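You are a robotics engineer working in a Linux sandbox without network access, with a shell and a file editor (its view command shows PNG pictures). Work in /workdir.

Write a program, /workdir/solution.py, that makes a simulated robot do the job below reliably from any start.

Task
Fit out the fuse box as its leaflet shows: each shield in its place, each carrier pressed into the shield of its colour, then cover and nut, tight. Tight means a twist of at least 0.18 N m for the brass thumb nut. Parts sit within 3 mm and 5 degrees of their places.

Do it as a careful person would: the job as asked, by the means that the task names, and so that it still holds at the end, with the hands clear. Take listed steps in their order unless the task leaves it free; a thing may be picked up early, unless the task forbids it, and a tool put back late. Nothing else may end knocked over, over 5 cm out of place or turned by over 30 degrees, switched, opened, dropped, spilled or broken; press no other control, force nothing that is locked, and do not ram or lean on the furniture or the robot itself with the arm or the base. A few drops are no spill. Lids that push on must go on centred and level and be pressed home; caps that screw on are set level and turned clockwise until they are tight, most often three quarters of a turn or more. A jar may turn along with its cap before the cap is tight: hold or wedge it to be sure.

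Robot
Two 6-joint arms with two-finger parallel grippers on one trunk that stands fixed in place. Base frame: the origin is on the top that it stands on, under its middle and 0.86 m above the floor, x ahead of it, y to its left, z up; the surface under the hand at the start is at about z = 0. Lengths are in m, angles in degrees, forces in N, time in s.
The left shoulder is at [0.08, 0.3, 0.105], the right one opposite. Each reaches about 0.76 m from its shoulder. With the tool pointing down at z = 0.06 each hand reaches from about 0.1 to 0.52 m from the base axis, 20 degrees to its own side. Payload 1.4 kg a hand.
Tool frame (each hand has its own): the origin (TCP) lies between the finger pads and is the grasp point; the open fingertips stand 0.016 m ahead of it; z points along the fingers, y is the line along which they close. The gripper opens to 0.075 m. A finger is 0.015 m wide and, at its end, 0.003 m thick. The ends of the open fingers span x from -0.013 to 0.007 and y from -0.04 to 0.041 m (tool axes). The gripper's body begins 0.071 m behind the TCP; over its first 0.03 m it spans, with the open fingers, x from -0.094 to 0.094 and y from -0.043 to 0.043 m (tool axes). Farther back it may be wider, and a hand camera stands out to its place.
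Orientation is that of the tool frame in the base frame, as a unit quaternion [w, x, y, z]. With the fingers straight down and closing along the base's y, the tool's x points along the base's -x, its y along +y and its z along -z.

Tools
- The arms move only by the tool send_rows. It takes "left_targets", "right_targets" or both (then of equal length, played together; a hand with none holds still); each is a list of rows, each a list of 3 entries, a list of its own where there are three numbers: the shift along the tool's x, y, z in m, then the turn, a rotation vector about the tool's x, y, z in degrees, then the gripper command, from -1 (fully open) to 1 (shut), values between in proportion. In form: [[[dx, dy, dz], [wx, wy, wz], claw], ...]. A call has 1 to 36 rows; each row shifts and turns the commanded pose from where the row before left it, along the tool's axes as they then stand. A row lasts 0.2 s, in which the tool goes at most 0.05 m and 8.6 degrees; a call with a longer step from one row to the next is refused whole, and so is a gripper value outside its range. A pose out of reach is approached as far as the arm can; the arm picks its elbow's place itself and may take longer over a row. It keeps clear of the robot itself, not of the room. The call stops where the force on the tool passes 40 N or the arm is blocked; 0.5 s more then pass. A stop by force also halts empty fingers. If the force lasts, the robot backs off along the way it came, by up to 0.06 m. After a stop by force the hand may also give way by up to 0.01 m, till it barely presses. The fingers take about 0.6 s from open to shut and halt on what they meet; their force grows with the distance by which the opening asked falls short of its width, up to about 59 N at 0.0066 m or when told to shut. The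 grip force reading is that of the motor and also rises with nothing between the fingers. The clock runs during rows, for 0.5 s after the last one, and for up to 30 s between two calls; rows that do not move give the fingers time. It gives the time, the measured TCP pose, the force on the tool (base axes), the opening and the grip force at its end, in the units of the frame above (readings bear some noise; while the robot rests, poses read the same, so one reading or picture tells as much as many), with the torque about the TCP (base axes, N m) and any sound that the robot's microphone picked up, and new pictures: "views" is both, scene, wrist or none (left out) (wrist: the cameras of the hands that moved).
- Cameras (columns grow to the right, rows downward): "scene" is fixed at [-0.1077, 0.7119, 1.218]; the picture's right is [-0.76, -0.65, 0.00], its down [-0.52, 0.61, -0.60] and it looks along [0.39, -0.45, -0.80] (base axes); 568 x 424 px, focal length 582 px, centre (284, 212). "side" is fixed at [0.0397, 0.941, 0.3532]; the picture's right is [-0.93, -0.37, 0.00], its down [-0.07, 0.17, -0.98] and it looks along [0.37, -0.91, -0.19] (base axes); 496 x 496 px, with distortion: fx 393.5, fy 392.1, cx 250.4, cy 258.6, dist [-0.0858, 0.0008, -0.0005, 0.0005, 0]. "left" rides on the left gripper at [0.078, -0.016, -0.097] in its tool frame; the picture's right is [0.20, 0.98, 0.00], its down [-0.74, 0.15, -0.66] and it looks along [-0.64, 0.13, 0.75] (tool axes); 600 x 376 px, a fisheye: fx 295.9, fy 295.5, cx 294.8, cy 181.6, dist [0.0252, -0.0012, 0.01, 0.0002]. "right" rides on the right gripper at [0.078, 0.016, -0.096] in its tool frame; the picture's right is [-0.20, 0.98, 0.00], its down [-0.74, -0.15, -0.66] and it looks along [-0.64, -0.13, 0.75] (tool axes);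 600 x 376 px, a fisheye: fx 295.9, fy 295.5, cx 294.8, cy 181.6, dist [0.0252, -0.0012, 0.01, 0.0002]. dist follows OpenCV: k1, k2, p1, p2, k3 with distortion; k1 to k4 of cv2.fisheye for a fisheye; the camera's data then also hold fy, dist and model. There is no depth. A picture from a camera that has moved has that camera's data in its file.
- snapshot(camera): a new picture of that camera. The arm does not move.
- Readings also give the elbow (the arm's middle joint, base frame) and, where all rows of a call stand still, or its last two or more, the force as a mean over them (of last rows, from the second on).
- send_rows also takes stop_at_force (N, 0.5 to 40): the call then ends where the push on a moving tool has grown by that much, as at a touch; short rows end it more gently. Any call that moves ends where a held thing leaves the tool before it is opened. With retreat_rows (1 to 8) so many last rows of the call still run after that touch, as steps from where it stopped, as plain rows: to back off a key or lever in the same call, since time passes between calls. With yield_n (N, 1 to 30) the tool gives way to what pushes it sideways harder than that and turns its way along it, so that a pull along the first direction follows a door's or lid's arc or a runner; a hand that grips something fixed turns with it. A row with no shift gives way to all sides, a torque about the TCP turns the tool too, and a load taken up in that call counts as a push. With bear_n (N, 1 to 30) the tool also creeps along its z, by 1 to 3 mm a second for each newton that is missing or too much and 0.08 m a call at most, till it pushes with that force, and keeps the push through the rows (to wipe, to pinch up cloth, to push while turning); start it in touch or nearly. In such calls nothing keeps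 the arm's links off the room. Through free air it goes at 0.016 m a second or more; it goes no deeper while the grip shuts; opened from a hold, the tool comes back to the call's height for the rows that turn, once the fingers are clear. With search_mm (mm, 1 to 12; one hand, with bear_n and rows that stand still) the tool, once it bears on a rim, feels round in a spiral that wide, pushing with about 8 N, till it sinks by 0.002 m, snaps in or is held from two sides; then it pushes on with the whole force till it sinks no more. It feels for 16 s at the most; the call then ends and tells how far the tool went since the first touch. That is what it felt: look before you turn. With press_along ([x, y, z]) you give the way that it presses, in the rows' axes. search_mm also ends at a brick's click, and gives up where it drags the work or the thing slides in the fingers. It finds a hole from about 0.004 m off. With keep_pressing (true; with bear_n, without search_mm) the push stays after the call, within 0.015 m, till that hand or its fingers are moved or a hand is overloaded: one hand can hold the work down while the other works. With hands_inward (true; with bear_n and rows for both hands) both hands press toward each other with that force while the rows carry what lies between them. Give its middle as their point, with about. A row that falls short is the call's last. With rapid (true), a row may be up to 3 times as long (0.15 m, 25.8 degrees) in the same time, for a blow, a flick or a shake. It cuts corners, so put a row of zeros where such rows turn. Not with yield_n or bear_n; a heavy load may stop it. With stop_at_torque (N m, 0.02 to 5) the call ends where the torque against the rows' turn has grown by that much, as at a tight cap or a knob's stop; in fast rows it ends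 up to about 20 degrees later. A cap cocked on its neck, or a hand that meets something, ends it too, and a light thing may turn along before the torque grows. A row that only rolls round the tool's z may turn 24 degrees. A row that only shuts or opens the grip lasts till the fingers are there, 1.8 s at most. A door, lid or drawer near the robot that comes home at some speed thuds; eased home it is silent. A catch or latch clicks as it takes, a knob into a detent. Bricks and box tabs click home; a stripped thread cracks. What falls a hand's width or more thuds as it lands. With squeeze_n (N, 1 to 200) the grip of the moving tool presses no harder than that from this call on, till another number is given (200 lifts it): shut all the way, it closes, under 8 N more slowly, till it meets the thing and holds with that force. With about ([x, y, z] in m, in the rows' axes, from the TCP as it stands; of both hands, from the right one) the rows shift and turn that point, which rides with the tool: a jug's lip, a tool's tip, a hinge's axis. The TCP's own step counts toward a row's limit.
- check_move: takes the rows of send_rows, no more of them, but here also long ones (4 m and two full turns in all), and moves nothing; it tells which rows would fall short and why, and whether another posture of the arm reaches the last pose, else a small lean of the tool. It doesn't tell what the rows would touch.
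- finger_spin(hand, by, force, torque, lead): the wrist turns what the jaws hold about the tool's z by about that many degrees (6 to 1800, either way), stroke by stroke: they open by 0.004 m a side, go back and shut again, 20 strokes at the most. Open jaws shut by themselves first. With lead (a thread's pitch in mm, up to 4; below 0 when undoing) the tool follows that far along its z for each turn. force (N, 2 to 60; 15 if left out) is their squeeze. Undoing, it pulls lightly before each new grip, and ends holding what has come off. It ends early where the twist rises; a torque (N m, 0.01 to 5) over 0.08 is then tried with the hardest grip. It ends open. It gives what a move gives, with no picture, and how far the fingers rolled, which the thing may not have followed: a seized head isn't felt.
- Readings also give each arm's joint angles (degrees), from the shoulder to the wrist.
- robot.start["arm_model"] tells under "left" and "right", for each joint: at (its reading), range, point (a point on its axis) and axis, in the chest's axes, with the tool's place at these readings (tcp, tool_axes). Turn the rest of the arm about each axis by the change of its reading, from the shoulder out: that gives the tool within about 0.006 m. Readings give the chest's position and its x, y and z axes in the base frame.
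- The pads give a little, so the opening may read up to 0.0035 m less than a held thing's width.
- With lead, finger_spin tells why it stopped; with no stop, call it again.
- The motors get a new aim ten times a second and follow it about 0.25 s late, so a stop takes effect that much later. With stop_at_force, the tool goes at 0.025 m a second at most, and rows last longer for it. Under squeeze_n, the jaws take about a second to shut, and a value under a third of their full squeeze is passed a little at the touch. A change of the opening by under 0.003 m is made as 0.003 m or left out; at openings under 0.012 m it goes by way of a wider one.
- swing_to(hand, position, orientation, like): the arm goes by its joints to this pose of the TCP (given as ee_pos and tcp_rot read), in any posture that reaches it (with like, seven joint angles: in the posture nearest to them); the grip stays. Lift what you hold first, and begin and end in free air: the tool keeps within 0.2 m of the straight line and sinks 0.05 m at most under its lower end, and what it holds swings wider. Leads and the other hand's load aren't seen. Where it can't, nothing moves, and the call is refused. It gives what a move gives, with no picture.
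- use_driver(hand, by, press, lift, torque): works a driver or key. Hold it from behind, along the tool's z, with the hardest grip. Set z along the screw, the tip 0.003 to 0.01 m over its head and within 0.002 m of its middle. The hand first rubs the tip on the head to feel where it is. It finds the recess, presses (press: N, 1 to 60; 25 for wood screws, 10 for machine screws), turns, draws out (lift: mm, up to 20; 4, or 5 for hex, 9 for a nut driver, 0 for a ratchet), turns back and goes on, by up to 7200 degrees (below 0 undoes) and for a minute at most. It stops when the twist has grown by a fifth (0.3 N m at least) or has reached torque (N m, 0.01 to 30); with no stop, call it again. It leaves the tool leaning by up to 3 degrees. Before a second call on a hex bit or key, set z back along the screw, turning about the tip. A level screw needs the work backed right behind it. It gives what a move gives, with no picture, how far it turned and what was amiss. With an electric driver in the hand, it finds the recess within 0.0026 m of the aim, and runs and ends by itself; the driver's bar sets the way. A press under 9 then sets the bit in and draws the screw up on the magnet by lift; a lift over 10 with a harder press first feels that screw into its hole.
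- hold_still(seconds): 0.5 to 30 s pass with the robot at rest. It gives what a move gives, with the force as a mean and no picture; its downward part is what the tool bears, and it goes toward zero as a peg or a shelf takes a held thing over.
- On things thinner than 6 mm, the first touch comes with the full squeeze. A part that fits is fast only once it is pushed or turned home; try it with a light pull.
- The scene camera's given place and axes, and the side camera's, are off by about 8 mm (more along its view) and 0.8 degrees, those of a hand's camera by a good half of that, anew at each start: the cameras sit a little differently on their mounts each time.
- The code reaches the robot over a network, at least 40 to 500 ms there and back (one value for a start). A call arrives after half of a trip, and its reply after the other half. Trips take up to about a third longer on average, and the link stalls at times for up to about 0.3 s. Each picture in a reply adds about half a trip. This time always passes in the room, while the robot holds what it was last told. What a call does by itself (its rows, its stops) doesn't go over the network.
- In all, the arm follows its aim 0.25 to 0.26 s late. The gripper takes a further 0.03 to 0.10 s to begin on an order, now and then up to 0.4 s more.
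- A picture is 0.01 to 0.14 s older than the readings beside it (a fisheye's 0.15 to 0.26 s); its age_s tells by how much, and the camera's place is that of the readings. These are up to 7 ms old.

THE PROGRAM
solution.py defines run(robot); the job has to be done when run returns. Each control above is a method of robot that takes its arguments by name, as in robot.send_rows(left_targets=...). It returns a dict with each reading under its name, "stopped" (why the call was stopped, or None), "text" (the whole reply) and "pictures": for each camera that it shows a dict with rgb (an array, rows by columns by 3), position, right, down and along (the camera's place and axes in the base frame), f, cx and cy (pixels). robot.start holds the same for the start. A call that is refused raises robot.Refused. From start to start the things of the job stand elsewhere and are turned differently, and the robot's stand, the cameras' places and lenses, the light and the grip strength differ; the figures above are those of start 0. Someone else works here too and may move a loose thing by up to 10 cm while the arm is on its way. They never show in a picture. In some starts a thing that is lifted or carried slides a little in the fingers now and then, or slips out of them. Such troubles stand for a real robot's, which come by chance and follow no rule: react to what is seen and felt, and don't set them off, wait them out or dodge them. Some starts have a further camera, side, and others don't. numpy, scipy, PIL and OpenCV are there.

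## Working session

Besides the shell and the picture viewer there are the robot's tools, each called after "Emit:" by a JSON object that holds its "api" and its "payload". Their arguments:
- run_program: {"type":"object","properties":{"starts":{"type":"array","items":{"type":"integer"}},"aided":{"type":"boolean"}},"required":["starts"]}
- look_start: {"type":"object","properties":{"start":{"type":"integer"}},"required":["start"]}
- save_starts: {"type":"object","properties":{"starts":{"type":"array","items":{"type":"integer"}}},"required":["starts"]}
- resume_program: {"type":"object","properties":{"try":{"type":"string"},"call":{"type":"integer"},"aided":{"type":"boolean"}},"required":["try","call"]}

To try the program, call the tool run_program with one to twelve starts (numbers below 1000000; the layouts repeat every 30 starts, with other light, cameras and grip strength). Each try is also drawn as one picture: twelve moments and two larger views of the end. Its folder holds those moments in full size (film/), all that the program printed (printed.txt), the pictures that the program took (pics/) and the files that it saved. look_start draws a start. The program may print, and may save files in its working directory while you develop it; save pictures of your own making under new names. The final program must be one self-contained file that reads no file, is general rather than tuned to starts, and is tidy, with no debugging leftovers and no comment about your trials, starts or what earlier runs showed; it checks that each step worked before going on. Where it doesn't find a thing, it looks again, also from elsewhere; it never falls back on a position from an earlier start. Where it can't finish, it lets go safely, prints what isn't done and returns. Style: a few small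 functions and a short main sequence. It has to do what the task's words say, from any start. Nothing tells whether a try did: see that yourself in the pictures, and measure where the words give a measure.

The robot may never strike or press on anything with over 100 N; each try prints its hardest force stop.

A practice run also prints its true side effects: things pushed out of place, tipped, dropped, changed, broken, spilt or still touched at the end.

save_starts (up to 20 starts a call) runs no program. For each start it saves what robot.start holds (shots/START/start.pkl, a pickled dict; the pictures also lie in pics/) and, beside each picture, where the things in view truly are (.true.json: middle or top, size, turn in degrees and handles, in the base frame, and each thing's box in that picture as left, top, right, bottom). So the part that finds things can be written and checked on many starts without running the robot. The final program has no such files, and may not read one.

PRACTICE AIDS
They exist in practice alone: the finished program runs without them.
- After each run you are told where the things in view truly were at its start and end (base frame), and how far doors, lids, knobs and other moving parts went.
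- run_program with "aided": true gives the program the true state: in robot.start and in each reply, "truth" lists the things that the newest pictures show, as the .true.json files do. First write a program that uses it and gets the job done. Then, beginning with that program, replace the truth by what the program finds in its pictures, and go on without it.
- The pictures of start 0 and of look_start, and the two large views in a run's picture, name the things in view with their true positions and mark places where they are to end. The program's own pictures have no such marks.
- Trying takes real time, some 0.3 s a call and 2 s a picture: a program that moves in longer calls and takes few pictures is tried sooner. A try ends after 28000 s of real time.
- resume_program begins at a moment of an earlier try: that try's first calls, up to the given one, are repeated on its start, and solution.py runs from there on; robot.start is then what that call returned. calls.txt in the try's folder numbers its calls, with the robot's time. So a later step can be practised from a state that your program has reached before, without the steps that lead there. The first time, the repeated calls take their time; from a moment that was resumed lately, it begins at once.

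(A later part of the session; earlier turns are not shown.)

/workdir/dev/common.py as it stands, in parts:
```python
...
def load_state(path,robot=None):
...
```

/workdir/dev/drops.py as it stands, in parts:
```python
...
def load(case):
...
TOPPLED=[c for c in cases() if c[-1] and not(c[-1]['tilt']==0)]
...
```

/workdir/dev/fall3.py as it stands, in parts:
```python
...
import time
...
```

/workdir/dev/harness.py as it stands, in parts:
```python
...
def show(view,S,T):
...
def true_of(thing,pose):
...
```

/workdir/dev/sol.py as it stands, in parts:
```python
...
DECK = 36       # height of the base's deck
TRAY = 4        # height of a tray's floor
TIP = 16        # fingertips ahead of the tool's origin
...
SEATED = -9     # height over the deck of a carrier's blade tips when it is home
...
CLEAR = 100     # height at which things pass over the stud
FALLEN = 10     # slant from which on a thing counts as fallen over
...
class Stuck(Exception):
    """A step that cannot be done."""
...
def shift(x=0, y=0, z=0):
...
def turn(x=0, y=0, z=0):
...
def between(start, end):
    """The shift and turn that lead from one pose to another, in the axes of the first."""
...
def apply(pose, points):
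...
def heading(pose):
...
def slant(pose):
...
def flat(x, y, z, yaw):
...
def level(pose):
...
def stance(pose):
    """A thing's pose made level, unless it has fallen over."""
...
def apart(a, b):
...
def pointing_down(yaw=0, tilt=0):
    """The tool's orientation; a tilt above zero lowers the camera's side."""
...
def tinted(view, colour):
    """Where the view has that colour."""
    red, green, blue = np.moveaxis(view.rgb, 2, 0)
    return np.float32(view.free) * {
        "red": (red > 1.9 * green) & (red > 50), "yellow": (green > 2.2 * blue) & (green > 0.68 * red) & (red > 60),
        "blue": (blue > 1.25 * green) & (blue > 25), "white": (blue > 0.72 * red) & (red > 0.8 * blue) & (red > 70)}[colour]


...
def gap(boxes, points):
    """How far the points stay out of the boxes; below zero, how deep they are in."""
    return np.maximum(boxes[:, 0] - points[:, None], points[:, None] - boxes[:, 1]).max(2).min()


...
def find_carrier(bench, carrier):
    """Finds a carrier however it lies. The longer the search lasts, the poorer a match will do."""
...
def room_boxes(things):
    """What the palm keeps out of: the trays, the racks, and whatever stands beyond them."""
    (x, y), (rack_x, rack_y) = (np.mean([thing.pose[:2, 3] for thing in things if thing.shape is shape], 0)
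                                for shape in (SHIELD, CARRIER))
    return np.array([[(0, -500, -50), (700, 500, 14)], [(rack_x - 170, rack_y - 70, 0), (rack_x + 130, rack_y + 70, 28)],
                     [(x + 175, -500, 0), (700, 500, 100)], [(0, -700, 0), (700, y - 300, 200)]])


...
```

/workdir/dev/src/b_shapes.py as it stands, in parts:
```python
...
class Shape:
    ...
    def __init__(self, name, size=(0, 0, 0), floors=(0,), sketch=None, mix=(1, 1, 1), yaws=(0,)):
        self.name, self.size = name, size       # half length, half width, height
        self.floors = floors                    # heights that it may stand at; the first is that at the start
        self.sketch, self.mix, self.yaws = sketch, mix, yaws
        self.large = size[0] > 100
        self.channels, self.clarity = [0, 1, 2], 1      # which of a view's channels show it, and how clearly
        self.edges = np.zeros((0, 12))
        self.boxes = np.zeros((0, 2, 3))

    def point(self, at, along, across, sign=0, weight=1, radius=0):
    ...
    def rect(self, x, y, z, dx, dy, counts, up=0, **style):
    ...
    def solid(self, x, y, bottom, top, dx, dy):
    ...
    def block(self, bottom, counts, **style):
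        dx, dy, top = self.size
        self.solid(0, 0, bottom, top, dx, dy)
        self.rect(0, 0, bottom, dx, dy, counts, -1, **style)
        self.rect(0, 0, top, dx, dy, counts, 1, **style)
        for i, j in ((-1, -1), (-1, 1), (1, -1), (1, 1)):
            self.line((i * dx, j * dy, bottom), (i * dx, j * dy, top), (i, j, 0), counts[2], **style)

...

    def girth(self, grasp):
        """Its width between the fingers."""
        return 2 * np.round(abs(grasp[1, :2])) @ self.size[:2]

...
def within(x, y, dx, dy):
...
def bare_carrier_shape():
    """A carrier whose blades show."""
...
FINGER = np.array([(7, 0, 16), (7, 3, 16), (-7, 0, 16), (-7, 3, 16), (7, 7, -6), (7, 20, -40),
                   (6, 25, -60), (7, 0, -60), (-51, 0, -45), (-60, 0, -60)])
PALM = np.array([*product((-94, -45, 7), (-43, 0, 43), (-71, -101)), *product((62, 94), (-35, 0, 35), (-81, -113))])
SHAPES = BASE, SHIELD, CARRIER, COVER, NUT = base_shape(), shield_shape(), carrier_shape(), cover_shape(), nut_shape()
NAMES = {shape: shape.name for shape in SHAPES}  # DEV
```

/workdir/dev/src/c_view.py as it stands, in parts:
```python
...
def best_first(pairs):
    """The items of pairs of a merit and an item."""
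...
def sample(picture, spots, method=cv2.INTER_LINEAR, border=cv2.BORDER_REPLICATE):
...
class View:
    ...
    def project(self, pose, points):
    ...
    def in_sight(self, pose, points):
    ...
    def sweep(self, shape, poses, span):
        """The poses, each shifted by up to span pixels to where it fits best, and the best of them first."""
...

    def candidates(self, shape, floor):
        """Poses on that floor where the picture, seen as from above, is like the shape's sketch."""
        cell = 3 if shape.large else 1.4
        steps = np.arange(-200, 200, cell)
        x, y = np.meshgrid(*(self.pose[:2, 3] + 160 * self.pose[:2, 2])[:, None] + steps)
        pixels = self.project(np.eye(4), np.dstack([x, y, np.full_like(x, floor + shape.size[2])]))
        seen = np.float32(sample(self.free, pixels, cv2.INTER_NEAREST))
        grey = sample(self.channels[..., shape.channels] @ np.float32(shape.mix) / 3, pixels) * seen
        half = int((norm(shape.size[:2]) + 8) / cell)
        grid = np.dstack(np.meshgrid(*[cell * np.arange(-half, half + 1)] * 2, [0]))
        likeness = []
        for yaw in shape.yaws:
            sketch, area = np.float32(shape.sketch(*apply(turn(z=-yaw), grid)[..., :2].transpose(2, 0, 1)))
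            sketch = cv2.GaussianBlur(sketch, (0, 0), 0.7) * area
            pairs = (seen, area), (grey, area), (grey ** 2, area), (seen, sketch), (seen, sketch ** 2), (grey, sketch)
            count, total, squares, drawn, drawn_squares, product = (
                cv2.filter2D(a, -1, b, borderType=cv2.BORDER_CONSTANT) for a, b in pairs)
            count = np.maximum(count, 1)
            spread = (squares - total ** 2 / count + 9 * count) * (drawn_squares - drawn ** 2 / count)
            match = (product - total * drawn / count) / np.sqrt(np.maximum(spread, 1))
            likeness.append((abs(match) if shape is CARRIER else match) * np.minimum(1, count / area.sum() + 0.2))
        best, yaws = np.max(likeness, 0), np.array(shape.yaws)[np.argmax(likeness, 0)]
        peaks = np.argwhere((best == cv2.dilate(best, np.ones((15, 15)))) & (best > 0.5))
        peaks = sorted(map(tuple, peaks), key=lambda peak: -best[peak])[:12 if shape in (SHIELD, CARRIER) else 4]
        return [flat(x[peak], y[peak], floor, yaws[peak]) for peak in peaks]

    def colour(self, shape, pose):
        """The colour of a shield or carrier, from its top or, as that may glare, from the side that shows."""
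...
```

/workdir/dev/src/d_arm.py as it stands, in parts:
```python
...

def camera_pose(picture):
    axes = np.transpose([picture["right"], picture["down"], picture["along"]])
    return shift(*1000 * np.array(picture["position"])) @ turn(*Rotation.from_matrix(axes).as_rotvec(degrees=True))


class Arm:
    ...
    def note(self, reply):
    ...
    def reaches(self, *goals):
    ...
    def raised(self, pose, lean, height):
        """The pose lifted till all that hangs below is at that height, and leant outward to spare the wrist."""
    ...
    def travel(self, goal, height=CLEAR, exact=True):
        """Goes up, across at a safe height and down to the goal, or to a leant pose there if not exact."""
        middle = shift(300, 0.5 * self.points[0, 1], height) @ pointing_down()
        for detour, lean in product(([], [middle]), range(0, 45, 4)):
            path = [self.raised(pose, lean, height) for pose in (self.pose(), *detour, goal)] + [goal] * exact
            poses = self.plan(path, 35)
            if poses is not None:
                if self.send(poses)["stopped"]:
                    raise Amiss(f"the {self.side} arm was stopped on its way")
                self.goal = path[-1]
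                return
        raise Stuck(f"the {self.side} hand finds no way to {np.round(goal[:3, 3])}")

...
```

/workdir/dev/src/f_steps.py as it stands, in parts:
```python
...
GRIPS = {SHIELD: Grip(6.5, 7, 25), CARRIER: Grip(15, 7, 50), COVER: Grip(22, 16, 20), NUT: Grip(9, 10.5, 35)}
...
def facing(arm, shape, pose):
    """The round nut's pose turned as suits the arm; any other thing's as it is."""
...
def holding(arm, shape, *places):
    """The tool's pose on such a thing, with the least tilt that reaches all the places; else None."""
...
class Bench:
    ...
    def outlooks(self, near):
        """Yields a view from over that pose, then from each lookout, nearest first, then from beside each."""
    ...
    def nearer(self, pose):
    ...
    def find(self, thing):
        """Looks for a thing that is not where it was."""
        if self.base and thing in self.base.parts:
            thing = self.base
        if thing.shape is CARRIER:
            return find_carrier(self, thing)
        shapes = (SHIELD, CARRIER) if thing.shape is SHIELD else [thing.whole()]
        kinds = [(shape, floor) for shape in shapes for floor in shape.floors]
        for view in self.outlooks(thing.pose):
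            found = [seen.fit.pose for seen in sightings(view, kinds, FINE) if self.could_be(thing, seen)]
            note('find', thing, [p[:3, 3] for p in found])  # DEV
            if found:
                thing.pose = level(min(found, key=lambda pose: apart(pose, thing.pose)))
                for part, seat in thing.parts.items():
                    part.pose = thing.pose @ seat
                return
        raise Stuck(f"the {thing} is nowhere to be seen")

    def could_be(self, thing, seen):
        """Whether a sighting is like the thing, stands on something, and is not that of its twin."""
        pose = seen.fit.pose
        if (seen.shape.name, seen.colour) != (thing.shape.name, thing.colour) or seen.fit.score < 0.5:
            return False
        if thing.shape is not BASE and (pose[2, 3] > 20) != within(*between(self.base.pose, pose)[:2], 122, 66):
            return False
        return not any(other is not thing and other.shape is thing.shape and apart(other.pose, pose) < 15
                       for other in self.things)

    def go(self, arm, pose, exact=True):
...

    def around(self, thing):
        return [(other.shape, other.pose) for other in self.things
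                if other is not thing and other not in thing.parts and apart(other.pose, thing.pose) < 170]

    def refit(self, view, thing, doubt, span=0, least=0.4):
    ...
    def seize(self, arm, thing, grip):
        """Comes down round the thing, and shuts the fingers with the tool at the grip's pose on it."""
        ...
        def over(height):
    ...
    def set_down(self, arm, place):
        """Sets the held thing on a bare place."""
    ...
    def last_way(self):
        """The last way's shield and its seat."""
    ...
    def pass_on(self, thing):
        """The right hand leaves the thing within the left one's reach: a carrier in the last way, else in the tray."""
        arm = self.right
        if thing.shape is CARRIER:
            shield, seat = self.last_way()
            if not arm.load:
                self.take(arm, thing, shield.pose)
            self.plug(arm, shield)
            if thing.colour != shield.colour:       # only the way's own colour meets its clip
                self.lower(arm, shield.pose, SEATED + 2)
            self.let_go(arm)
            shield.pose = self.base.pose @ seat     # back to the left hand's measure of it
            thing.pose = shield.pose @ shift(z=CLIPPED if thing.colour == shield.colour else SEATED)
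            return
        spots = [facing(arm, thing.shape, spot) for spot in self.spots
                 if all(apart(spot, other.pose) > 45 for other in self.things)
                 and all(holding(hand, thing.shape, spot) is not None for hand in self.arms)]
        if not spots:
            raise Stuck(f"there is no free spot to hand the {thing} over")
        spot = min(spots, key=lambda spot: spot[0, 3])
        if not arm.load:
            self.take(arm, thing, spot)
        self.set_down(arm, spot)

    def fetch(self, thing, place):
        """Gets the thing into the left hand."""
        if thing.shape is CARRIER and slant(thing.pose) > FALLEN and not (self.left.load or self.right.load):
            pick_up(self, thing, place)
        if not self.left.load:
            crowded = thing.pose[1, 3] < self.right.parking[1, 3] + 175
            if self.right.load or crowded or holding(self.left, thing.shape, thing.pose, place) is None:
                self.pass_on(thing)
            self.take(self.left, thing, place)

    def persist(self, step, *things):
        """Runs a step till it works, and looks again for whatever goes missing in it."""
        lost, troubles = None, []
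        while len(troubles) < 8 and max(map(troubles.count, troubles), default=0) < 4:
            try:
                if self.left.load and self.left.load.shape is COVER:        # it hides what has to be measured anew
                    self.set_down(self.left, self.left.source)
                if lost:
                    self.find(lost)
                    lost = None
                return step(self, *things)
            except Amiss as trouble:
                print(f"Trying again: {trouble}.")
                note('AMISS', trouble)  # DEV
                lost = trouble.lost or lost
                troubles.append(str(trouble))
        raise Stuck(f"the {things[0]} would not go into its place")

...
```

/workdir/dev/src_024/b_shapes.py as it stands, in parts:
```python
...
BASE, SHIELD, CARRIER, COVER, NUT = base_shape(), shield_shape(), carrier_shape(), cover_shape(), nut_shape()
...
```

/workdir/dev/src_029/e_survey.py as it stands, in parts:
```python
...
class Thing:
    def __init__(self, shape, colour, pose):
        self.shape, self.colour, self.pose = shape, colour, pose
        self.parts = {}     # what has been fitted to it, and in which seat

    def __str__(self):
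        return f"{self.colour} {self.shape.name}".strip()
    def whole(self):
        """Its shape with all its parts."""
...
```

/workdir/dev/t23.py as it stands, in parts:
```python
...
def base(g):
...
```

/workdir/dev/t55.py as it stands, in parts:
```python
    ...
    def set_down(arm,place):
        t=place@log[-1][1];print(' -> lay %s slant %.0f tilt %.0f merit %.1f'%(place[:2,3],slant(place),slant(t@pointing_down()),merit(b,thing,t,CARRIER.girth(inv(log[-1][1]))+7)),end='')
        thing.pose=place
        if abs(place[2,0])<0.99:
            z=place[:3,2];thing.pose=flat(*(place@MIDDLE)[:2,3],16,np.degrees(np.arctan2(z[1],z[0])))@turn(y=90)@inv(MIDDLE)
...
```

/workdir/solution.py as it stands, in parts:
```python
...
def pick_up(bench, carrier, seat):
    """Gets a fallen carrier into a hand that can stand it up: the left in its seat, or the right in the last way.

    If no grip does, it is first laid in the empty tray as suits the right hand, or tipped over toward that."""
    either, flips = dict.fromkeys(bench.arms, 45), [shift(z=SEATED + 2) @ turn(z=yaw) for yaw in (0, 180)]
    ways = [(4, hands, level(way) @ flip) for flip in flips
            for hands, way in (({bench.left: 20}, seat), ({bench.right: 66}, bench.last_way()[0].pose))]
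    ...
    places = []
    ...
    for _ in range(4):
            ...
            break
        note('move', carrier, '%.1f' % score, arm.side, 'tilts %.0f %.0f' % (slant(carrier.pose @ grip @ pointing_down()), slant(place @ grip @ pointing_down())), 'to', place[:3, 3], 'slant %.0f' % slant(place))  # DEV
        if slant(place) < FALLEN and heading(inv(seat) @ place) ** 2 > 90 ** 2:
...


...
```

```bash
cd /workdir/dev; cp -r src src_031; cat > src/g_fallen.py <<'E'
# ---------------------------------------------------------------- a shield or carrier that has gone astray

BARE = {SHIELD: SHIELD, CARRIER: bare_carrier_shape()}
TUMBLES = [turn(z=yaw) @ turn(x=roll) @ turn(y=pitch)
           for roll, yaws, pitches in ((0, 180, 16), (45, 360, 4), (90, 90, 4))
           for yaw in range(0, yaws, 15) for pitch in np.arange(pitches) * 360 / pitches]
FLIPS = turn(), turn(z=180)

Goal = namedtuple("Goal", "bonus arms tilt place final")
Move = namedtuple("Move", "merit arm pose grip goal")


def tinted(view, colour):
    """Where the view has that colour."""
    red, green, blue = np.moveaxis(view.rgb, 2, 0)
    return np.float32(view.free) * {
        "red": (red > 1.9 * green) & (red > 50),
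        "yellow": (green > 2.2 * blue) & (green > 0.68 * red) & (red > 60),
        "blue": (blue > 1.25 * green) & (blue > 25),
        "white": (blue > 0.72 * red) & (red > 0.8 * blue) & (red > 70)}[colour]


def patches(view, tint, shape, base):
    """The places of the patches of the tint, at the height of such a thing that lies there."""
    x, y = view.ground(2)
    along, across, _ = np.moveaxis(apply(inv(base.pose), np.dstack([x, y, 0 * x])), 2, 0)
    places = np.dstack([x, y, 5 + 0.4 * shape.size[2] + DECK * within(along, across + 14, 130, 60)])
    share = sample(tint, view.project(np.eye(4), places))
    excess = cv2.GaussianBlur(share, (0, 0), 4.5) - cv2.GaussianBlur(share, (0, 0), 14)
    peaks = (excess == cv2.dilate(excess, np.ones((9, 9)))) & (excess > 0.2)
    return places[peaks & within(x - 290, y - 20, 210, 330)]


def rate(views, tints, shape, pose, doubt, spans):
    """Fits the shape to each view in turn, and tells how well its edges and colour agree with them, and its pose."""
    body = shape.body(0.75)
    for span in spans:
        ratings = []
        for view, tint in zip(views, tints):
            fit = view.fit(BARE[shape], pose, [doubt] * 6, span)
            seen = view.in_sight(fit.pose, body)
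            share = sample(tint, view.project(fit.pose, body)[None])[0][seen].sum() / max(seen.sum(), 25)
            discord = norm(between(pose @ shape.middle, fit.pose @ shape.middle)) / 12
            ratings.append(fit.score * share * min(1, fit.count / 55) / (1 + discord ** 2))
            pose = fit.pose if fit.score > 0.3 else pose
    return np.mean(ratings), pose


def guesses(view, tint, shape, place):
    """The ratings and poses of such a thing that lies at that place in any way, the likeliest first."""
    poses = view.sweep(BARE[shape], [shift(*place) @ tumble @ inv(shape.middle) for tumble in TUMBLES], 15)[:24]
    return sorted((rate([view], [tint], shape, pose, 8, (0, 0)) for pose in poses), key=lambda pair: -pair[0])


def gap(boxes, points):
    """How far the points stay out of the boxes; below zero, how deep they are in."""
    return np.maximum(boxes[:, 0] - points[:, None], points[:, None] - boxes[:, 1]).max(2).min()


def leeway(things, points):
    """How far the points stay from the table and from the things."""
    return min(points[:, 2].min(), *(gap(thing.shape.boxes, apply(inv(thing.pose), points)) for thing in things))


def inspect(bench, thing, middle):
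    """Looks at a spot from three sides, and tells the best rating of a pose of the thing there, and that pose."""
    arm, shape, edge = bench.nearer(middle), thing.shape, bench.right.parking[1, 3]
    poses = [flat(*middle[:2, 3], 122, yaw) @ shift(x=-35) @ pointing_down() for yaw in (0, -70, 70, -35, 35, -105)]
    for pose in poses:
        pose[:2, 3] = np.clip(pose[:2, 3], (150, edge + 20), (400, 310))
    views = list(islice(bench.views((arm, pose) for pose in poses if (pose @ arm.mount)[1, 3] > edge), 3))
    tints, found = [tinted(view, thing.colour) for view in views], []
    for k, (view, tint) in enumerate(zip(views, tints), 1):
        for place in patches(view, tint, shape, bench.base):
            if apart(shift(*place), middle) < 45:
                found += [rate(views[k:] + views[:k], tints[k:] + tints[:k], shape, pose, 3, (21, 6, 0))
                          for _, pose in guesses(view, tint, shape, place)[:10]]
    solids = [other for other in bench.others(thing)        # the light cover may have been knocked aside
              if other.shape is not COVER or thing.colour == "white"]
    found = [(rating, pose) for rating, pose in found if leeway(solids, apply(pose, shape.body(0.75))) > -3]
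    rating, pose = max(found, key=lambda pair: pair[0], default=(0, middle))
    along, across = between(bench.base.pose, pose @ shape.middle)[:2]
    if thing.colour == "white" and within(along, across + 52, 122, 16):     # the label's print fits almost any pose
        rating -= 0.15
    if shape is SHIELD and slant(pose) > 90:        # its two faces are alike
        pose = pose @ shift(z=shape.size[2]) @ turn(y=180)
    note('inspect', thing, middle[:3, 3], '-> %.2f' % rating, (pose @ shift(z=shape.size[2] / 2))[:3, 3], 'slant %.0f' % slant(pose), true_of(thing, pose))  # DEV
    for view in views: show(view, BARE[shape], view.fit(BARE[shape], pose, [3] * 6, 6).pose)  # DEV
    return rating, pose


def find_astray(bench, thing):
    """Finds a shield or carrier however it lies. The longer the search lasts, the poorer a match will do."""
    shape, best = thing.shape, (0, None)
    known = [other.pose @ other.shape.middle for other in bench.others(thing) if other.colour == thing.colour]
    for count, view in enumerate(bench.outlooks(thing.pose)):
        tint = tinted(view, thing.colour)
        found = [guesses(view, tint, shape, place)[0] for place in patches(view, tint, shape, bench.base)]
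        note('find', thing, ['%.2f %s' % (r, (p @ shape.middle)[:3, 3]) for r, p in found if r > 0.3])  # DEV
        for middle in best_first((rating - apart(pose, thing.pose) / 500, pose @ shape.middle)
                                 for rating, pose in found if rating > 0.35):
            if best[0] < 0.42 and all(norm((middle - place)[:3, 3]) > 17 for place in known):
                known.append(middle)
                best = max(best, inspect(bench, thing, middle), key=lambda pair: pair[0])
        if best[0] > max(0.25, 0.42 - 0.02 * count):
            thing.pose, thing.astray = best[1], True
            return
    raise Stuck(f"the {thing} is nowhere to be seen")


def room_boxes(things):
    """What the palm keeps out of: the trays, the racks, and whatever stands beyond them."""
    (x, y), (rack_x, rack_y) = (np.mean([thing.pose[:2, 3] for thing in things if thing.shape is shape], 0)
                                for shape in (SHIELD, CARRIER))
    return np.array([[(0, -500, -50), (700, 500, 10)], [(x + 175, -500, 0), (700, 500, 100)],
                     [(rack_x - 170, rack_y - 70, 0), (rack_x + 130, rack_y + 70, 28)],
                     [(0, -700, 0), (700, y - 300, 200)]])


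def merit(bench, thing, tool, opening):
    """How good a pose of the open hand is: clear of everything, but little tilted, and not tried in vain before."""
    fingers = np.linspace(FINGER[[0, 1, 2, 3]], FINGER[[7, 6, 8, 8]], 9).reshape(-1, 3) + (0, opening / 2, 0)
    fingers, palm = apply(tool, np.vstack([fingers, fingers * (1, -1, 1)])), apply(tool, PALM)
    others = bench.others(thing)
    return (min(3, leeway(others, fingers), leeway(others, palm) - 8, gap(bench.room, palm) - 6)
            - (slant(tool @ pointing_down()) / 70) ** 2 - 8 * sum(norm(between(tool, old)) < 25 for old in thing.tried))


def can_work(bench, arm, tool):
    """Whether the hand gets to that pose from above, with some tilt to spare."""
    return (not (arm is bench.left and bench.is_crowded(tool))
            and arm.reaches(*(shift(z=up) @ tool @ turn(y=spare) for up in (0, 35) for spare in (-4, 4)))
            and any(arm.reaches(arm.raised(tool, lean, CLEAR + 25)) for lean in LEANS))


def best_move(bench, thing, lying, goals):
    """The best way to take the thing, if it lies so, to one of the goals."""
    shape, moves = thing.shape, []
    beyond = shape.middle[2, 3] - shape.size[2] + GRIPS[shape].depth
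    for arm, flip, across, pitch in product(bench.arms, FLIPS, (0, 90), range(0, 360, 6)):
        grip = shape.middle @ turn(z=across + 180 * (arm is bench.right)) @ turn(y=pitch) @ shift(z=beyond - TIP)
        pose, opening = lying @ flip, shape.girth(inv(grip)) + GRIPS[shape].margin
        near = [goal for goal in goals if arm in goal.arms and not (across and goal.final)
                and slant(goal.place @ grip @ pointing_down()) < goal.tilt]
        if near and slant(pose @ grip @ pointing_down()) < 60 and arm.reaches(pose @ grip):
            first = merit(bench, thing, pose @ grip, opening)
            moves += [Move(first + merit(bench, thing, goal.place @ grip, opening) + goal.bonus, arm, pose, grip, goal)
                      for goal in near if first > -20]
    return next((move for move in sorted(moves, key=lambda move: -move.merit)
                 if all(can_work(bench, move.arm, pose @ move.grip) for pose in (move.goal.place, move.pose))), None)


def goals_for(bench, thing, seat):
    """The ways that the thing can go into, and the poses in the shield tray that lead on to them or tip it over."""
    shape = thing.shape
    ways = [Goal(4, [bench.left], 20, level(seat), True)]
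    rests = [level(spot) for spot in bench.free_spots(thing)]
    if shape is CARRIER:
        ways.append(Goal(4, [bench.right], 66, level(bench.last_way()[0].pose), True))
        ways = [way._replace(place=way.place @ shift(z=SEATED + 2)) for way in ways]
        x, y = np.mean([spot[:2, 3] for spot in bench.spots], 0)
        rests = [flat(x + dx, y - 10, 0, yaw) for dx, yaw in product((-30, 30), (-60, -45, -30, 135, 150, 165))]
    goals = list(ways)
    for rest in rests:
        poses = [rest @ tip @ turn(y=90 * (shape is CARRIER)) @ inv(shape.middle)
                 for tip in (turn(), turn(y=40), turn(x=50), turn(x=-50))]
        poses = [shift(z=TRAY - apply(pose, shape.body(1))[:, 2].min()) @ pose for pose in poses]
        onward = best_move(bench, thing, poses[0], ways)
        goals += [Goal(onward.merit - 10 + 2 * (pose is poses[0]), bench.arms, 45, pose @ flip, False)
                  for pose in poses for flip in FLIPS if onward]
    return goals


def pick_up(bench, thing, seat):
    """Gets the thing into a hand that can set it in its seat or, a carrier, in the last way; by stages if need be."""
    goals = goals_for(bench, thing, seat)
    for _ in range(4):
        move = best_move(bench, thing, stance(thing.pose), goals)
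        if move is None:
            break
        note('move', thing, '%.1f' % move.merit, move.arm.side, 'tilts %.0f %.0f' % (slant(move.pose @ move.grip @ pointing_down()), slant(move.goal.place @ move.grip @ pointing_down())), 'girth', thing.shape.girth(inv(move.grip)), 'to', move.goal.place[:3, 3], 'slant %.0f' % slant(move.goal.place), 'final' * move.goal.final)  # DEV
        if move.pose[:3, 1] @ thing.pose[:3, 1] < 0:
            thing.pose = thing.pose @ turn(z=180)
        thing.tried.append(move.pose @ move.grip)
        bench.seize(move.arm, thing, move.grip)
        thing.tried, thing.astray = [], False
        if move.goal.final:
            return
        bench.set_down(move.arm, move.goal.place)
        find_astray(bench, thing)
    raise Stuck(f"the {thing} lies where no hand can take it on from")


E
python - <<'E'
def sub(p,a,b,n=1):
    s=open(p).read();assert s.count(a)>=1,(p,a);open(p,'w').write(s.replace(a,b) if n==0 else s.replace(a,b,n))
B='src/b_shapes.py'
sub(B,"""        self.boxes = np.zeros((0, 2, 3))
""","""        self.boxes, self.middle = np.zeros((0, 2, 3)), np.eye(4)
""")
sub(B,"""        self.solid(0, 0, bottom, top, dx, dy)
        self.rect(0, 0, bottom""","""        self.solid(0, 0, bottom, top, dx, dy)
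        self.middle = shift(z=(bottom + top) / 2)
        self.rect(0, 0, bottom""")
sub(B,"""    def girth(self""","""    def body(self, share):
        \"\"\"Points all through its block, out to that share of its size.\"\"\"
        grid = np.array([*product((-1, 0, 1), (-1, -0.5, 0, 0.5, 1), (-1, 0, 1))])
        return apply(self.middle, share * grid * np.ptp(self.boxes[0], axis=0) / 2)

    def girth(self""")
sub(B,"""PALM = np.array([*product((-94, -45, 7), (-43, 0, 43), (-71, -101)), *product((62, 94), (-35, 0, 35), (-81, -113))])
""","""PALM = np.array([*product(range(-93, 8, 20), range(-44, 45, 22), (-71, -101)), *product((-88, -68), (-50, -25, 25, 50), (-44, -58)),
                 *product((62, 78, 94), (-35, -12, 12, 35), (-81, -113))])
""")
C='src/c_view.py'
sub(C,"""    def candidates(self, shape, floor):""","""    def ground(self, cell):
        \"\"\"The x and y of a grid over that part of the table which the camera looks at.\"\"\"
        return np.meshgrid(*(self.pose[:2, 3] + 160 * self.pose[:2, 2])[:, None] + np.arange(-200, 200, cell))

    def candidates(self, shape, floor):""")
sub(C,"""        steps = np.arange(-200, 200, cell)
        x, y = np.meshgrid(*(self.pose[:2, 3] + 160 * self.pose[:2, 2])[:, None] + steps)
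""","""        x, y = self.ground(cell)
""")
D='src/d_arm.py'
sub(D,"""def camera_pose(picture):""","""LEANS = range(0, 45, 4)


def camera_pose(picture):""")
sub(D,"""        for detour, lean in product(([], [middle]), range(0, 45, 4)):
            path = [self.raised(pose, lean, height) for pose in (self.pose(), *detour, goal)] + [goal] * exact
""","""        leans = sorted(product(LEANS, LEANS), key=lambda pair: (pair[0] != pair[1], sum(pair)))
        for detour, (first, last) in product(([], [middle]), leans):
            path = [self.raised(self.pose(), first, height), *(self.raised(pose, last, height) for pose in (*detour, goal))]
            path += [goal] * exact
""")
E_='src/e_survey.py'
sub(E_,"""        self.parts = {}     # what has been fitted to it, and in which seat
""","""        self.parts = {}                         # what has been fitted to it, and in which seat
        self.astray, self.tried = False, []     # whether it has been lost, and the tool's poses that failed to take it
""")
F='src/f_steps.py'
sub(F,"""        if thing.shape is CARRIER:
            return find_carrier(self, thing)
        shapes = (SHIELD, CARRIER) if thing.shape is SHIELD else [thing.whole()]
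        kinds = [(shape, floor) for shape in shapes for floor in shape.floors]
""","""        if thing.shape in (SHIELD, CARRIER):
            return find_astray(self, thing)
        kinds = [(thing.whole(), floor) for floor in thing.shape.floors]
""")
sub(F,"""        \"\"\"Whether a sighting is like the thing, stands on something, and is not that of its twin.\"\"\"
        pose = seen.fit.pose
        if (seen.shape.name, seen.colour) != (thing.shape.name, thing.colour) or seen.fit.score < 0.5:
            return False
        if thing.shape is not BASE and (pose[2, 3] > 20) != within(*between(self.base.pose, pose)[:2], 122, 66):
            return False
        return not any(other is not thing and other.shape is thing.shape and apart(other.pose, pose) < 15
                       for other in self.things)
""","""        \"\"\"Whether a sighting is good, and stands on something.\"\"\"
        pose = seen.fit.pose
        return seen.fit.score > 0.5 and (
            thing.shape is BASE or (pose[2, 3] > 20) == within(*between(self.base.pose, pose)[:2], 122, 66))
""")
sub(F,"""    def around(self, thing):
        return [(other.shape, other.pose) for other in self.things
                if other is not thing and other not in thing.parts and apart(other.pose, thing.pose) < 170]
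""","""    def others(self, thing):
        return [other for other in self.things if other is not thing and other not in thing.parts]

    def around(self, thing):
        return [(other.shape, other.pose) for other in self.others(thing) if apart(other.pose, thing.pose) < 170]

    def free_spots(self, thing):
        return [spot for spot in self.spots if all(apart(spot, other.pose) > 45 for other in self.others(thing))]

    def is_crowded(self, pose):
        \"\"\"Whether the left hand would meet the waiting right one there.\"\"\"
        return pose[1, 3] < self.right.parking[1, 3] + 175
""")
sub(F,"""        spots = [facing(arm, thing.shape, spot) for spot in self.spots
                 if all(apart(spot, other.pose) > 45 for other in self.things)
                 and all(holding(hand, thing.shape, spot) is not None for hand in self.arms)]
""","""        spots = [facing(arm, thing.shape, spot) for spot in self.free_spots(thing)
                 if not self.is_crowded(spot) and all(holding(hand, thing.shape, spot) is not None for hand in self.arms)]
""")
sub(F,"""        if thing.shape is CARRIER and slant(thing.pose) > FALLEN and not (self.left.load or self.right.load):
            pick_up(self, thing, place)
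        if not self.left.load:
            crowded = thing.pose[1, 3] < self.right.parking[1, 3] + 175
            if self.right.load or crowded or holding(self.left, thing.shape, thing.pose, place) is None:
""","""        if thing.astray:
            pick_up(self, thing, place)
        if not self.left.load:
            if self.right.load or self.is_crowded(thing.pose) or holding(self.left, thing.shape, thing.pose, place) is None:
""")
sub(F,"while len(troubles) < 8 and max(map(troubles.count, troubles), default=0) < 4:","while len(troubles) < 12 and max(map(troubles.count, troubles), default=0) < 5:")
E
./build.sh x_slip.py; python -c "import sol"; cat drops.py | head -40; cat t56.py
```

```text
"""cases of toppled carriers: bench, thing, search views, close views, truth"""
from common import *
import re,glob,ast,os
def cases(kind='carrier'):
    for d in sorted(glob.glob('/workdir/runs/030_*')):
        run=d.split('/')[-1];N=open(d+'/notes.txt').read().split('\n');L=load_log(run)
        for k,l in enumerate(N):
            m=re.match(r'\[(\d+)\] DROP (\d+) (.*) \[(.*)\]',l)
            if not m or kind not in m[3]: continue
            first,n=int(m[1]),int(m[2])
            t=[x for x in N if re.match(r'\[\d+\] TRUTH %d '%n,x)][0];last=int(t[1:t.index(']')])
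            close=[int(x[1:x.index(']')]) for x in N if x.endswith('CLOSE %d'%n)]
            tr=ast.literal_eval(t.split(' ',3)[3])
            yield run,n,m[3],np.array(m[4].split(),float),first,last,close,tr
def load(case):
    run,n,name,at,first,last,close,tr=case
    b=load_state(f'{run}/drop{n}')
    thing=min((t for t in b.things if str(t)==name),key=lambda t:norm(t.pose[:3,3]-at))
    search,near=[],[]
    for i,a,p,r in shots_of(run,b,first):
        if i>max(close+[last]): break
        v=a.look((p,a.angles));v.call=i;v.arm=a.side
        (search if i<=last else near).append(v)
    return b,thing,search,near
TOPPLED=[c for c in cases() if c[-1] and not(c[-1]['tilt']==0)]
if __name__=='__main__':
    print(len(TOPPLED))
    ims=[]
    for c in TOPPLED:
        b,thing,search,near=load(c);ctr=1000*np.array(c[-1]['centre'])
        row=[]
        for v in near[:3]:
            u=v.project(np.eye(4),ctr).astype(int);im=cv2.copyMakeBorder(v.rgb.astype(np.uint8),80,80,80,80,0)
            u=np.clip(u,0,(599,375));row.append(im[u[1]:u[1]+160,u[0]:u[0]+160].copy())
        while len(row)<3: row.append(np.zeros((160,160,3),np.uint8))
        im=np.hstack(row);cv2.putText(im,f"{c[0][-3:]}#{c[1]} {c[2][:3]} {c[-1]['tilt']}",(3,15),0,.5,(0,255,0),1);ims.append(im)
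    sheet(ims,4)
from fall3 import *
for c in TOPPLED[int(sys.argv[1]):][:2]:
    b,thing,search,near=load(c);T=1000*np.array(c[-1]['centre']);thing.pose=shift(*c[3])
    b.things=[t for t in b.things if t is thing or t.pose[2,3]<80]
    b.outlooks=lambda p:iter(search);b.views=lambda poses:(print([(np.round(p[:2,3]),round(heading(p@pointing_down()))) for a,p in poses]),iter(near))[1]
    t=time.time();b.find(thing);print(ctr(thing.pose),T,slant(thing.pose),time.time()-t)
```

```bash
cd /workdir/dev; cat t55.py; cat x_drop.py
```

```text
from fall3 import *
R={**pickle.load(open('fall3_0.pkl','rb')),**pickle.load(open('fall3_1.pkl','rb'))}
class Done(Exception): pass
for c in TOPPLED[int(sys.argv[1])::2]:
    b,thing,search,near=load(c);thing.pose=R[c[0],c[1]][0][1]
    b.room=room_boxes(load_state(c[0]+'/survey').things)
    b.things=[t for t in b.things if t is thing or t.pose[2,3]<80]
    seat=[s for s in b.base.parts if s.shape is SHIELD and s.colour==thing.colour][0].pose
    log=[]
    def seize(arm,car,grip): 
        log.append((arm,grip,car.pose));t=car.pose@grip
        print('   ',arm.side,'side' if CARRIER.girth(inv(grip))<30 else 'ends','tilt %.0f yaw %.0f merit %.1f'%(slant(t@pointing_down()),heading(t@pointing_down()),merit(b,car,t,CARRIER.girth(inv(grip))+7)),end='')
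    def set_down(arm,place):
        t=place@log[-1][1];print(' -> lay %s slant %.0f tilt %.0f merit %.1f'%(place[:2,3],slant(place),slant(t@pointing_down()),merit(b,thing,t,CARRIER.girth(inv(log[-1][1]))+7)),end='')
        thing.pose=place
        if abs(place[2,0])<0.99:
            z=place[:3,2];thing.pose=flat(*(place@MIDDLE)[:2,3],16,np.degrees(np.arctan2(z[1],z[0])))@turn(y=90)@inv(MIDDLE)
    b.seize,b.set_down=seize,set_down;sol.find_carrier=lambda *a:None
    print(c[0][-3:],c[1],c[2][:3],c[-1]['tilt'],(thing.pose@MIDDLE)[:3,3],end='');t0=time.time()
    try:
        pick_up(b,thing,seat);arm,grip,_=log[-1];t=(seat if arm.side=='left' else b.last_way()[0].pose)@shift(z=-7)@grip
        print(' -> way tilt %.0f merit %.1f'%(slant(t@pointing_down()),merit(b,thing,t,51)),'%.0fs'%(time.time()-t0),flush=True)
    except Stuck as e: print(' STUCK',flush=True)

def _drop(bench, arm, goal, rng, n):
    thing = arm.load
    arm.rise(30)
    for other in bench.arms:
        if other is not arm: other.park()
    for lean in range(0, 45, 4):
        poses = arm.plan([arm.raised(p, lean, CLEAR) for p in (arm.pose(), goal)], 35)
        if poses: break
    k = int(np.clip(rng.choice([2, 3, 3, 4, rng.integers(2, len(poses))]), 1, len(poses) - 2))
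    rows = arm.rows(poses[:k + 3])
    for row in rows[arm.side + '_targets'][k:]: row[2] = -0.7
    arm.note(arm.robot.send_rows(**rows))
    arm.command = poses[:k + 3][-1]
    thing.pose = arm.pose() @ arm.grasp
    arm.load = None
    arm.opening = OPEN
    arm.rise(10)
    arm.robot.hold_still(seconds=2)
    save_state('drop%d' % n, bench)
    note('DROP', n, thing, thing.pose[:3, 3])
    first = len(REC.log)
    outlooks = sorted(((a, l) for a in bench.arms for l in LOOKOUTS[a.side] + ([(170, 200, 130, -70, 0), (170, 120, 130, 0, 0)] if a.side == 'left' else [])), key=lambda pair: apart(shift(*pair[1][:2]), thing.pose))
    name = (thing.colour + ' fuse carrier') if thing.shape is CARRIER else 'brass thumb nut'
    found = None
    for count, (a, (x, y, z, yaw, tilt)) in enumerate(outlooks):
        try:
            a.opening = OPEN
            bench.go(a, shift(x, y, z) @ pointing_down(yaw, tilt), exact=False)
        except (Stuck, Amiss): continue
        a.shot()
        for t in REC.log[-1][2].get('truth', []):
            c = 1000 * np.array(t['centre'])
            if t['name'] == name and not any(o is not thing and str(o) == str(thing) and norm(o.pose[:2, 3] - c[:2]) < 6 for o in bench.things): found = t
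        if found and count >= 1 or count >= 7: break
    note('TRUTH', n, found)
    if not found: return
    c = 1000 * np.array(found['centre'])
    thing.pose = shift(*c)
    a = bench.left if c[1] > -40 else bench.right
    k = 0
    for yaw in ((-90, 0, 60, -45, -120, 30) if a is bench.left else (0, 90, -60, 45, -30) if c[1] > -190 else (0, 40, -40, 20)):
        pose = flat(c[0], c[1], 122, yaw) @ shift(x=-35) @ pointing_down()
        pose[0, 3] = np.clip(pose[0, 3], 150, 400); pose[1, 3] = np.clip(pose[1, 3], bench.right.parking[1, 3] + 20, 310)
        try:
            bench.go(a, pose, exact=False)
        except (Stuck, Amiss): continue
        a.shot(); k += 1
        note('CLOSE', n)
        if k == 3: break


def run(robot):
    rng = np.random.default_rng(int(_os.getcwd().split('start')[-1]))
    bench = Bench(robot)
    bench.look_round()
    save_state('survey', bench)
    shields = []
    for way, (colour, x) in enumerate(WAYS, 1):
        shields.append(bench.claim(SHIELD, colour))
        bench.persist(fit_shield, shields[-1], x)
    save_state('shields', bench)
    n = 0
    blocked = False
    for way in (3, 2, 1, 5, 4, 6, 0):
        try:
            thing = bench.claim(CARRIER, WAYS[way - 1][0]) if way else bench.claim(NUT)
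            shield = shields[way - 1]
            luck = rng.random()
            blocked = any(t.shape is CARRIER and t not in bench.base.parts and apart(t.pose, shields[5].pose) < 60 for t in bench.things)
            if way in (3, 2) and luck < 0.35 and not blocked:
                bench.persist(fit_carrier, thing, shield)
                continue
            n += 1
            if not way:
                bench.take(bench.right, thing, bench.spots[1])
                _drop(bench, bench.right, shift(230, -20, 130) @ pointing_down(60), rng, n)
            elif rng.random() < 0.4 or blocked:
                bench.take(bench.right, thing, shields[5].pose)
                _drop(bench, bench.right, shields[5].pose @ shift(z=30) @ inv(bench.right.grasp), rng, n)
            else:
                bench.fetch(thing, shield.pose)
                _drop(bench, bench.left, shield.pose @ shift(z=30) @ inv(bench.left.grasp), rng, n)
        except (Amiss, Stuck, robot.Refused) as trouble:
            note('FAILED', trouble)
            for arm in bench.arms:
                if arm.load:
                    arm.load = None; arm.grip(OPEN)
                try: arm.rise(30)
                except Exception: pass
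```

```bash
cd /workdir/dev; cat > t55.py <<'E'
from common import *
import drops
R={**pickle.load(open('fall3_0.pkl','rb')),**pickle.load(open('fall3_1.pkl','rb'))}
MIDDLE=CARRIER.middle
def tl(t): return slant(t@pointing_down())
def plan(b,thing,seat,label):
    log=[];S=thing.shape
    def seize(arm,car,grip): 
        log.append((arm,grip,car.pose));t=car.pose@grip
        print('   ',arm.side,'side' if S.girth(inv(grip))<30 else 'ends','tilt %.0f yaw %.0f m %.1f'%(tl(t),heading(t@pointing_down()),merit(b,car,t,S.girth(inv(grip))+7)+8),end='')
    def set_down(arm,place):
        t=place@log[-1][1];print(' -> lay %s slant %.0f tilt %.0f m %.1f'%(place[:2,3],slant(place),tl(t),merit(b,thing,t,S.girth(inv(log[-1][1]))+7)),end='')
        thing.pose=place
        if S is SHIELD: thing.pose=flat(*place[:2,3],4,heading(place))
        elif abs(place[2,0])<0.99:
            z=place[:3,2];thing.pose=flat(*(place@MIDDLE)[:2,3],16,np.degrees(np.arctan2(z[1],z[0])))@turn(y=90)@inv(MIDDLE)
    b.seize,b.set_down=seize,set_down;sol.find_astray=lambda *a:None
    print(label,(thing.pose@S.middle)[:3,3],end='');t0=time.time();thing.tried=[]
    try:
        pick_up(b,thing,seat);arm,grip,_=log[-1];t=(seat if arm.side=='left' else b.last_way()[0].pose)@shift(z=-7*(S is CARRIER))@grip
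        print(' -> way tilt %.0f m %.1f'%(tl(t),merit(b,thing,t,51)),'%.0fs'%(time.time()-t0),flush=True)
    except Stuck as e: print(' STUCK',flush=True)
if __name__=='__main__':
  for c in drops.TOPPLED[int(sys.argv[1])::2]:
    run,n,name,at=c[:4];b=load_state(f'{run}/drop{n}')
    thing=min((t for t in b.things if str(t)==name),key=lambda t:norm(t.pose[:3,3]-at));thing.pose=R[c[0],c[1]][0][1]
    b.room=room_boxes(load_state(c[0]+'/survey').things)
    b.things=[t for t in b.things if t is thing or t.pose[2,3]<80]
    seat=[s for s in b.base.parts if s.shape is SHIELD and s.colour==thing.colour][0].pose
    plan(b,thing,seat,'%s %s %s %s'%(c[0][-3:],c[1],c[2][:3],c[-1]['tilt']))
E
export OMP_NUM_THREADS=1; (timeout 550 python t55.py 0 > f0.log 2>&1 &) ; timeout 550 python t55.py 1 > f1.log 2>&1; sleep 20; cat f0.log f1.log | sed 's/  */ /g' | cut -c1-250
```

```text
204 3 red 90 [299.8 163.4 58. ] left ends tilt 3 yaw -89 m 3.0 -> lay [318.7 -58.6] slant 90 tilt 0 m 3.0 right ends tilt 30 yaw 150 m 2.8 -> way tilt 60 m 2.3 4s
205 3 red 90 [337.6 111. 10.7] right ends tilt 18 yaw 19 m 2.9 -> lay [331.1 -53.8] slant 90 tilt 18 m 2.9 right ends tilt 30 yaw 150 m 2.8 -> way tilt 60 m 2.3 4s
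206 3 red 7 [262.8 129. 74.5] left ends tilt 12 yaw -89 m 3.0 -> way tilt 7 m 3.0 2s
207 1 yel 36 [279.8 117.3 64.1] left ends tilt 19 yaw 95 m 2.9 -> way tilt 17 m 2.9 2s
207 4 blu 95 [ 261.2 -121.8 12.9] right ends tilt 1 yaw 91 m 3.0 -> lay [282.8 -60. ] slant 90 tilt 6 m 3.0 right ends tilt 30 yaw 150 m 2.8 -> way tilt 60 m 2.3 4s
208 2 yel 36 [ 384.7 -199.7 31.1] right ends tilt 13 yaw -90 m 3.0 -> way tilt 24 m 2.9 2s
208 5 blu 180 [181.3 -59.3 18.8] right ends tilt 23 yaw -16 m 2.9 -> lay [272.1 -46.8] slant 130 tilt 26 m 2.9 right ends tilt 30 yaw 165 m 2.8 -> way tilt 60 m -5.9 4s
209 3 red 131 [ 379.1 -157.1 27.8] right ends tilt 10 yaw -87 m 3.0 -> lay [272.7 -9.8] slant 90 tilt 30 m 2.8 right ends tilt 30 yaw 150 m 2.8 -> way tilt 60 m 2.3 4s
210 3 red 90 [276.7 12.3 15.5] right ends tilt 31 yaw -53 m 2.8 -> way tilt 60 m 2.3 3s
210 5 blu 100 [277.3 -89.8 21.6] left ends tilt 32 yaw -134 m 2.8 -> lay [281.7 -53.7] slant 90 tilt 18 m 2.9 right ends tilt 30 yaw 165 m 2.8 -> way tilt 60 m 2.3 5s
211 2 yel 95 [ 433.7 -111.9 10.2] STUCK
211 6 whi 36 [ 315.3 -210.3 31.6] right ends tilt 13 yaw -88 m -3.3 -> way tilt 24 m 2.9 2s
212 3 red 90 [296.5 132.8 59.3] left ends tilt 1 yaw -84 m 3.0 -> lay [283. -62.1] slant 90 tilt 0 m 3.0 right ends tilt 30 yaw 150 m 2.8 -> way tilt 60 m 2.3 4s
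212 5 blu 90 [ 269.7 -205.1 23.4] right side tilt 2 yaw 110 m 3.0 -> lay [283. -62.1] slant 90 tilt 40 m 2.7 right ends tilt 30 yaw 150 m 2.8 -> way tilt 60 m 2.3 4s
213 2 yel 90 [449. -16. 10.6] STUCK
213 6 whi 1 [233.4 153.2 74. ] left ends tilt 1 yaw -89 m 3.0 -> way tilt 1 m 3.0 2s
204 5 whi 74 [ 349.1 -203. 34.6] right ends tilt 27 yaw 85 m 2.9 -> way tilt 48 m 2.5 2s
205 4 blu 180 [350.2 76.7 11.1] right ends tilt 30 yaw 95 m 1.8 -> lay [266.9 -43.6] slant 130 tilt 20 m 2.9 right ends tilt 30 yaw 165 m 2.8 -> way tilt 60 m 2.3 4s
206 4 blu 90 [ 124.5 -121.4 17.9] right ends tilt 18 yaw -19 m 2.9 -> lay [273.3 -68.3] slant 90 tilt 0 m 3.0 right ends tilt 30 yaw 150 m 2.8 -> way tilt 60 m 2.3 4s
207 3 red 137 [292.7 54.6 16.4] right ends tilt 31 yaw 90 m -3.3 -> lay [275.9 -56. ] slant 130 tilt 38 m 2.7 right ends tilt 30 yaw 150 m 2.8 -> way tilt 60 m 2.3 4s
208 1 whi 90 [213.8 174.9 59.5] left ends tilt 1 yaw -95 m 3.0 -> lay [276.4 -57. ] slant 90 tilt 0 m 3.0 right ends tilt 30 yaw 150 m 2.8 -> way tilt 60 m 2.3 4s
208 4 red 90 [232.1 109.4 59.5] right ends tilt 17 yaw 108 m 2.9 -> lay [276.4 -57. ] slant 90 tilt 18 m 2.9 right ends tilt 30 yaw 150 m 2.8 -> way tilt 60 m 2.3 4s
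208 6 whi 90 [ 355.9 -209. 21.6] right side tilt 27 yaw -7 m -1.3 -> lay [276.4 -57. ] slant 90 tilt 40 m -6.6 right ends tilt 30 yaw 150 m 0.1 -> way tilt 60 m -12.3 4s
210 1 whi 90 [244.8 141. 59.7] left ends tilt 1 yaw -89 m 3.0 -> lay [281.7 -53.7] slant 90 tilt 0 m 3.0 right ends tilt 30 yaw 165 m 2.8 -> way tilt 60 m 2.3 4s
210 4 red 95 [ 457.6 -209.3 11.2] right ends tilt 36 yaw 32 m -8.3 -> lay [274.1 -51.6] slant 130 tilt 2 m 3.0 right ends tilt 30 yaw 165 m 2.8 -> way tilt 60 m 2.3 4s
210 6 whi 180 [ 346. -302.8 11.7] right ends tilt 37 yaw 97 m -18.9 -> lay [271.5 -57.9] slant 130 tilt 14 m 3.0 right ends tilt 30 yaw 150 m 1.9 -> way tilt 60 m 1.1 4s
211 4 red 90 [256.4 -19.7 14.8] left ends tilt 1 yaw -107 m 3.0 -> lay [267.3 -62.2] slant 90 tilt 0 m 3.0 right ends tilt 30 yaw 150 m 2.8 -> way tilt 60 m 2.3 4s
212 1 whi 36 [ 214.2 -218.3 31.7] right ends tilt 6 yaw -88 m 3.0 -> way tilt 30 m 2.8 2s
212 4 red 88 [303.8 52.2 30.5] left side tilt 26 yaw -1 m -7.8 -> lay [283. -62.1] slant 90 tilt 41 m 2.6 right ends tilt 30 yaw 150 m 2.8 -> way tilt 60 m 2.3 4s
212 6 whi 144 [ 368.3 -209.6 28.8] right ends tilt 29 yaw 94 m 2.8 -> lay [283. -62.1] slant 90 tilt 30 m 2.8 right ends tilt 30 yaw 150 m 2.8 -> way tilt 60 m 2.3 4s
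213 5 blu 43 [227.9 -85.6 29.4] right ends tilt 19 yaw 93 m 2.9 -> way tilt 24 m 2.9 2s
```

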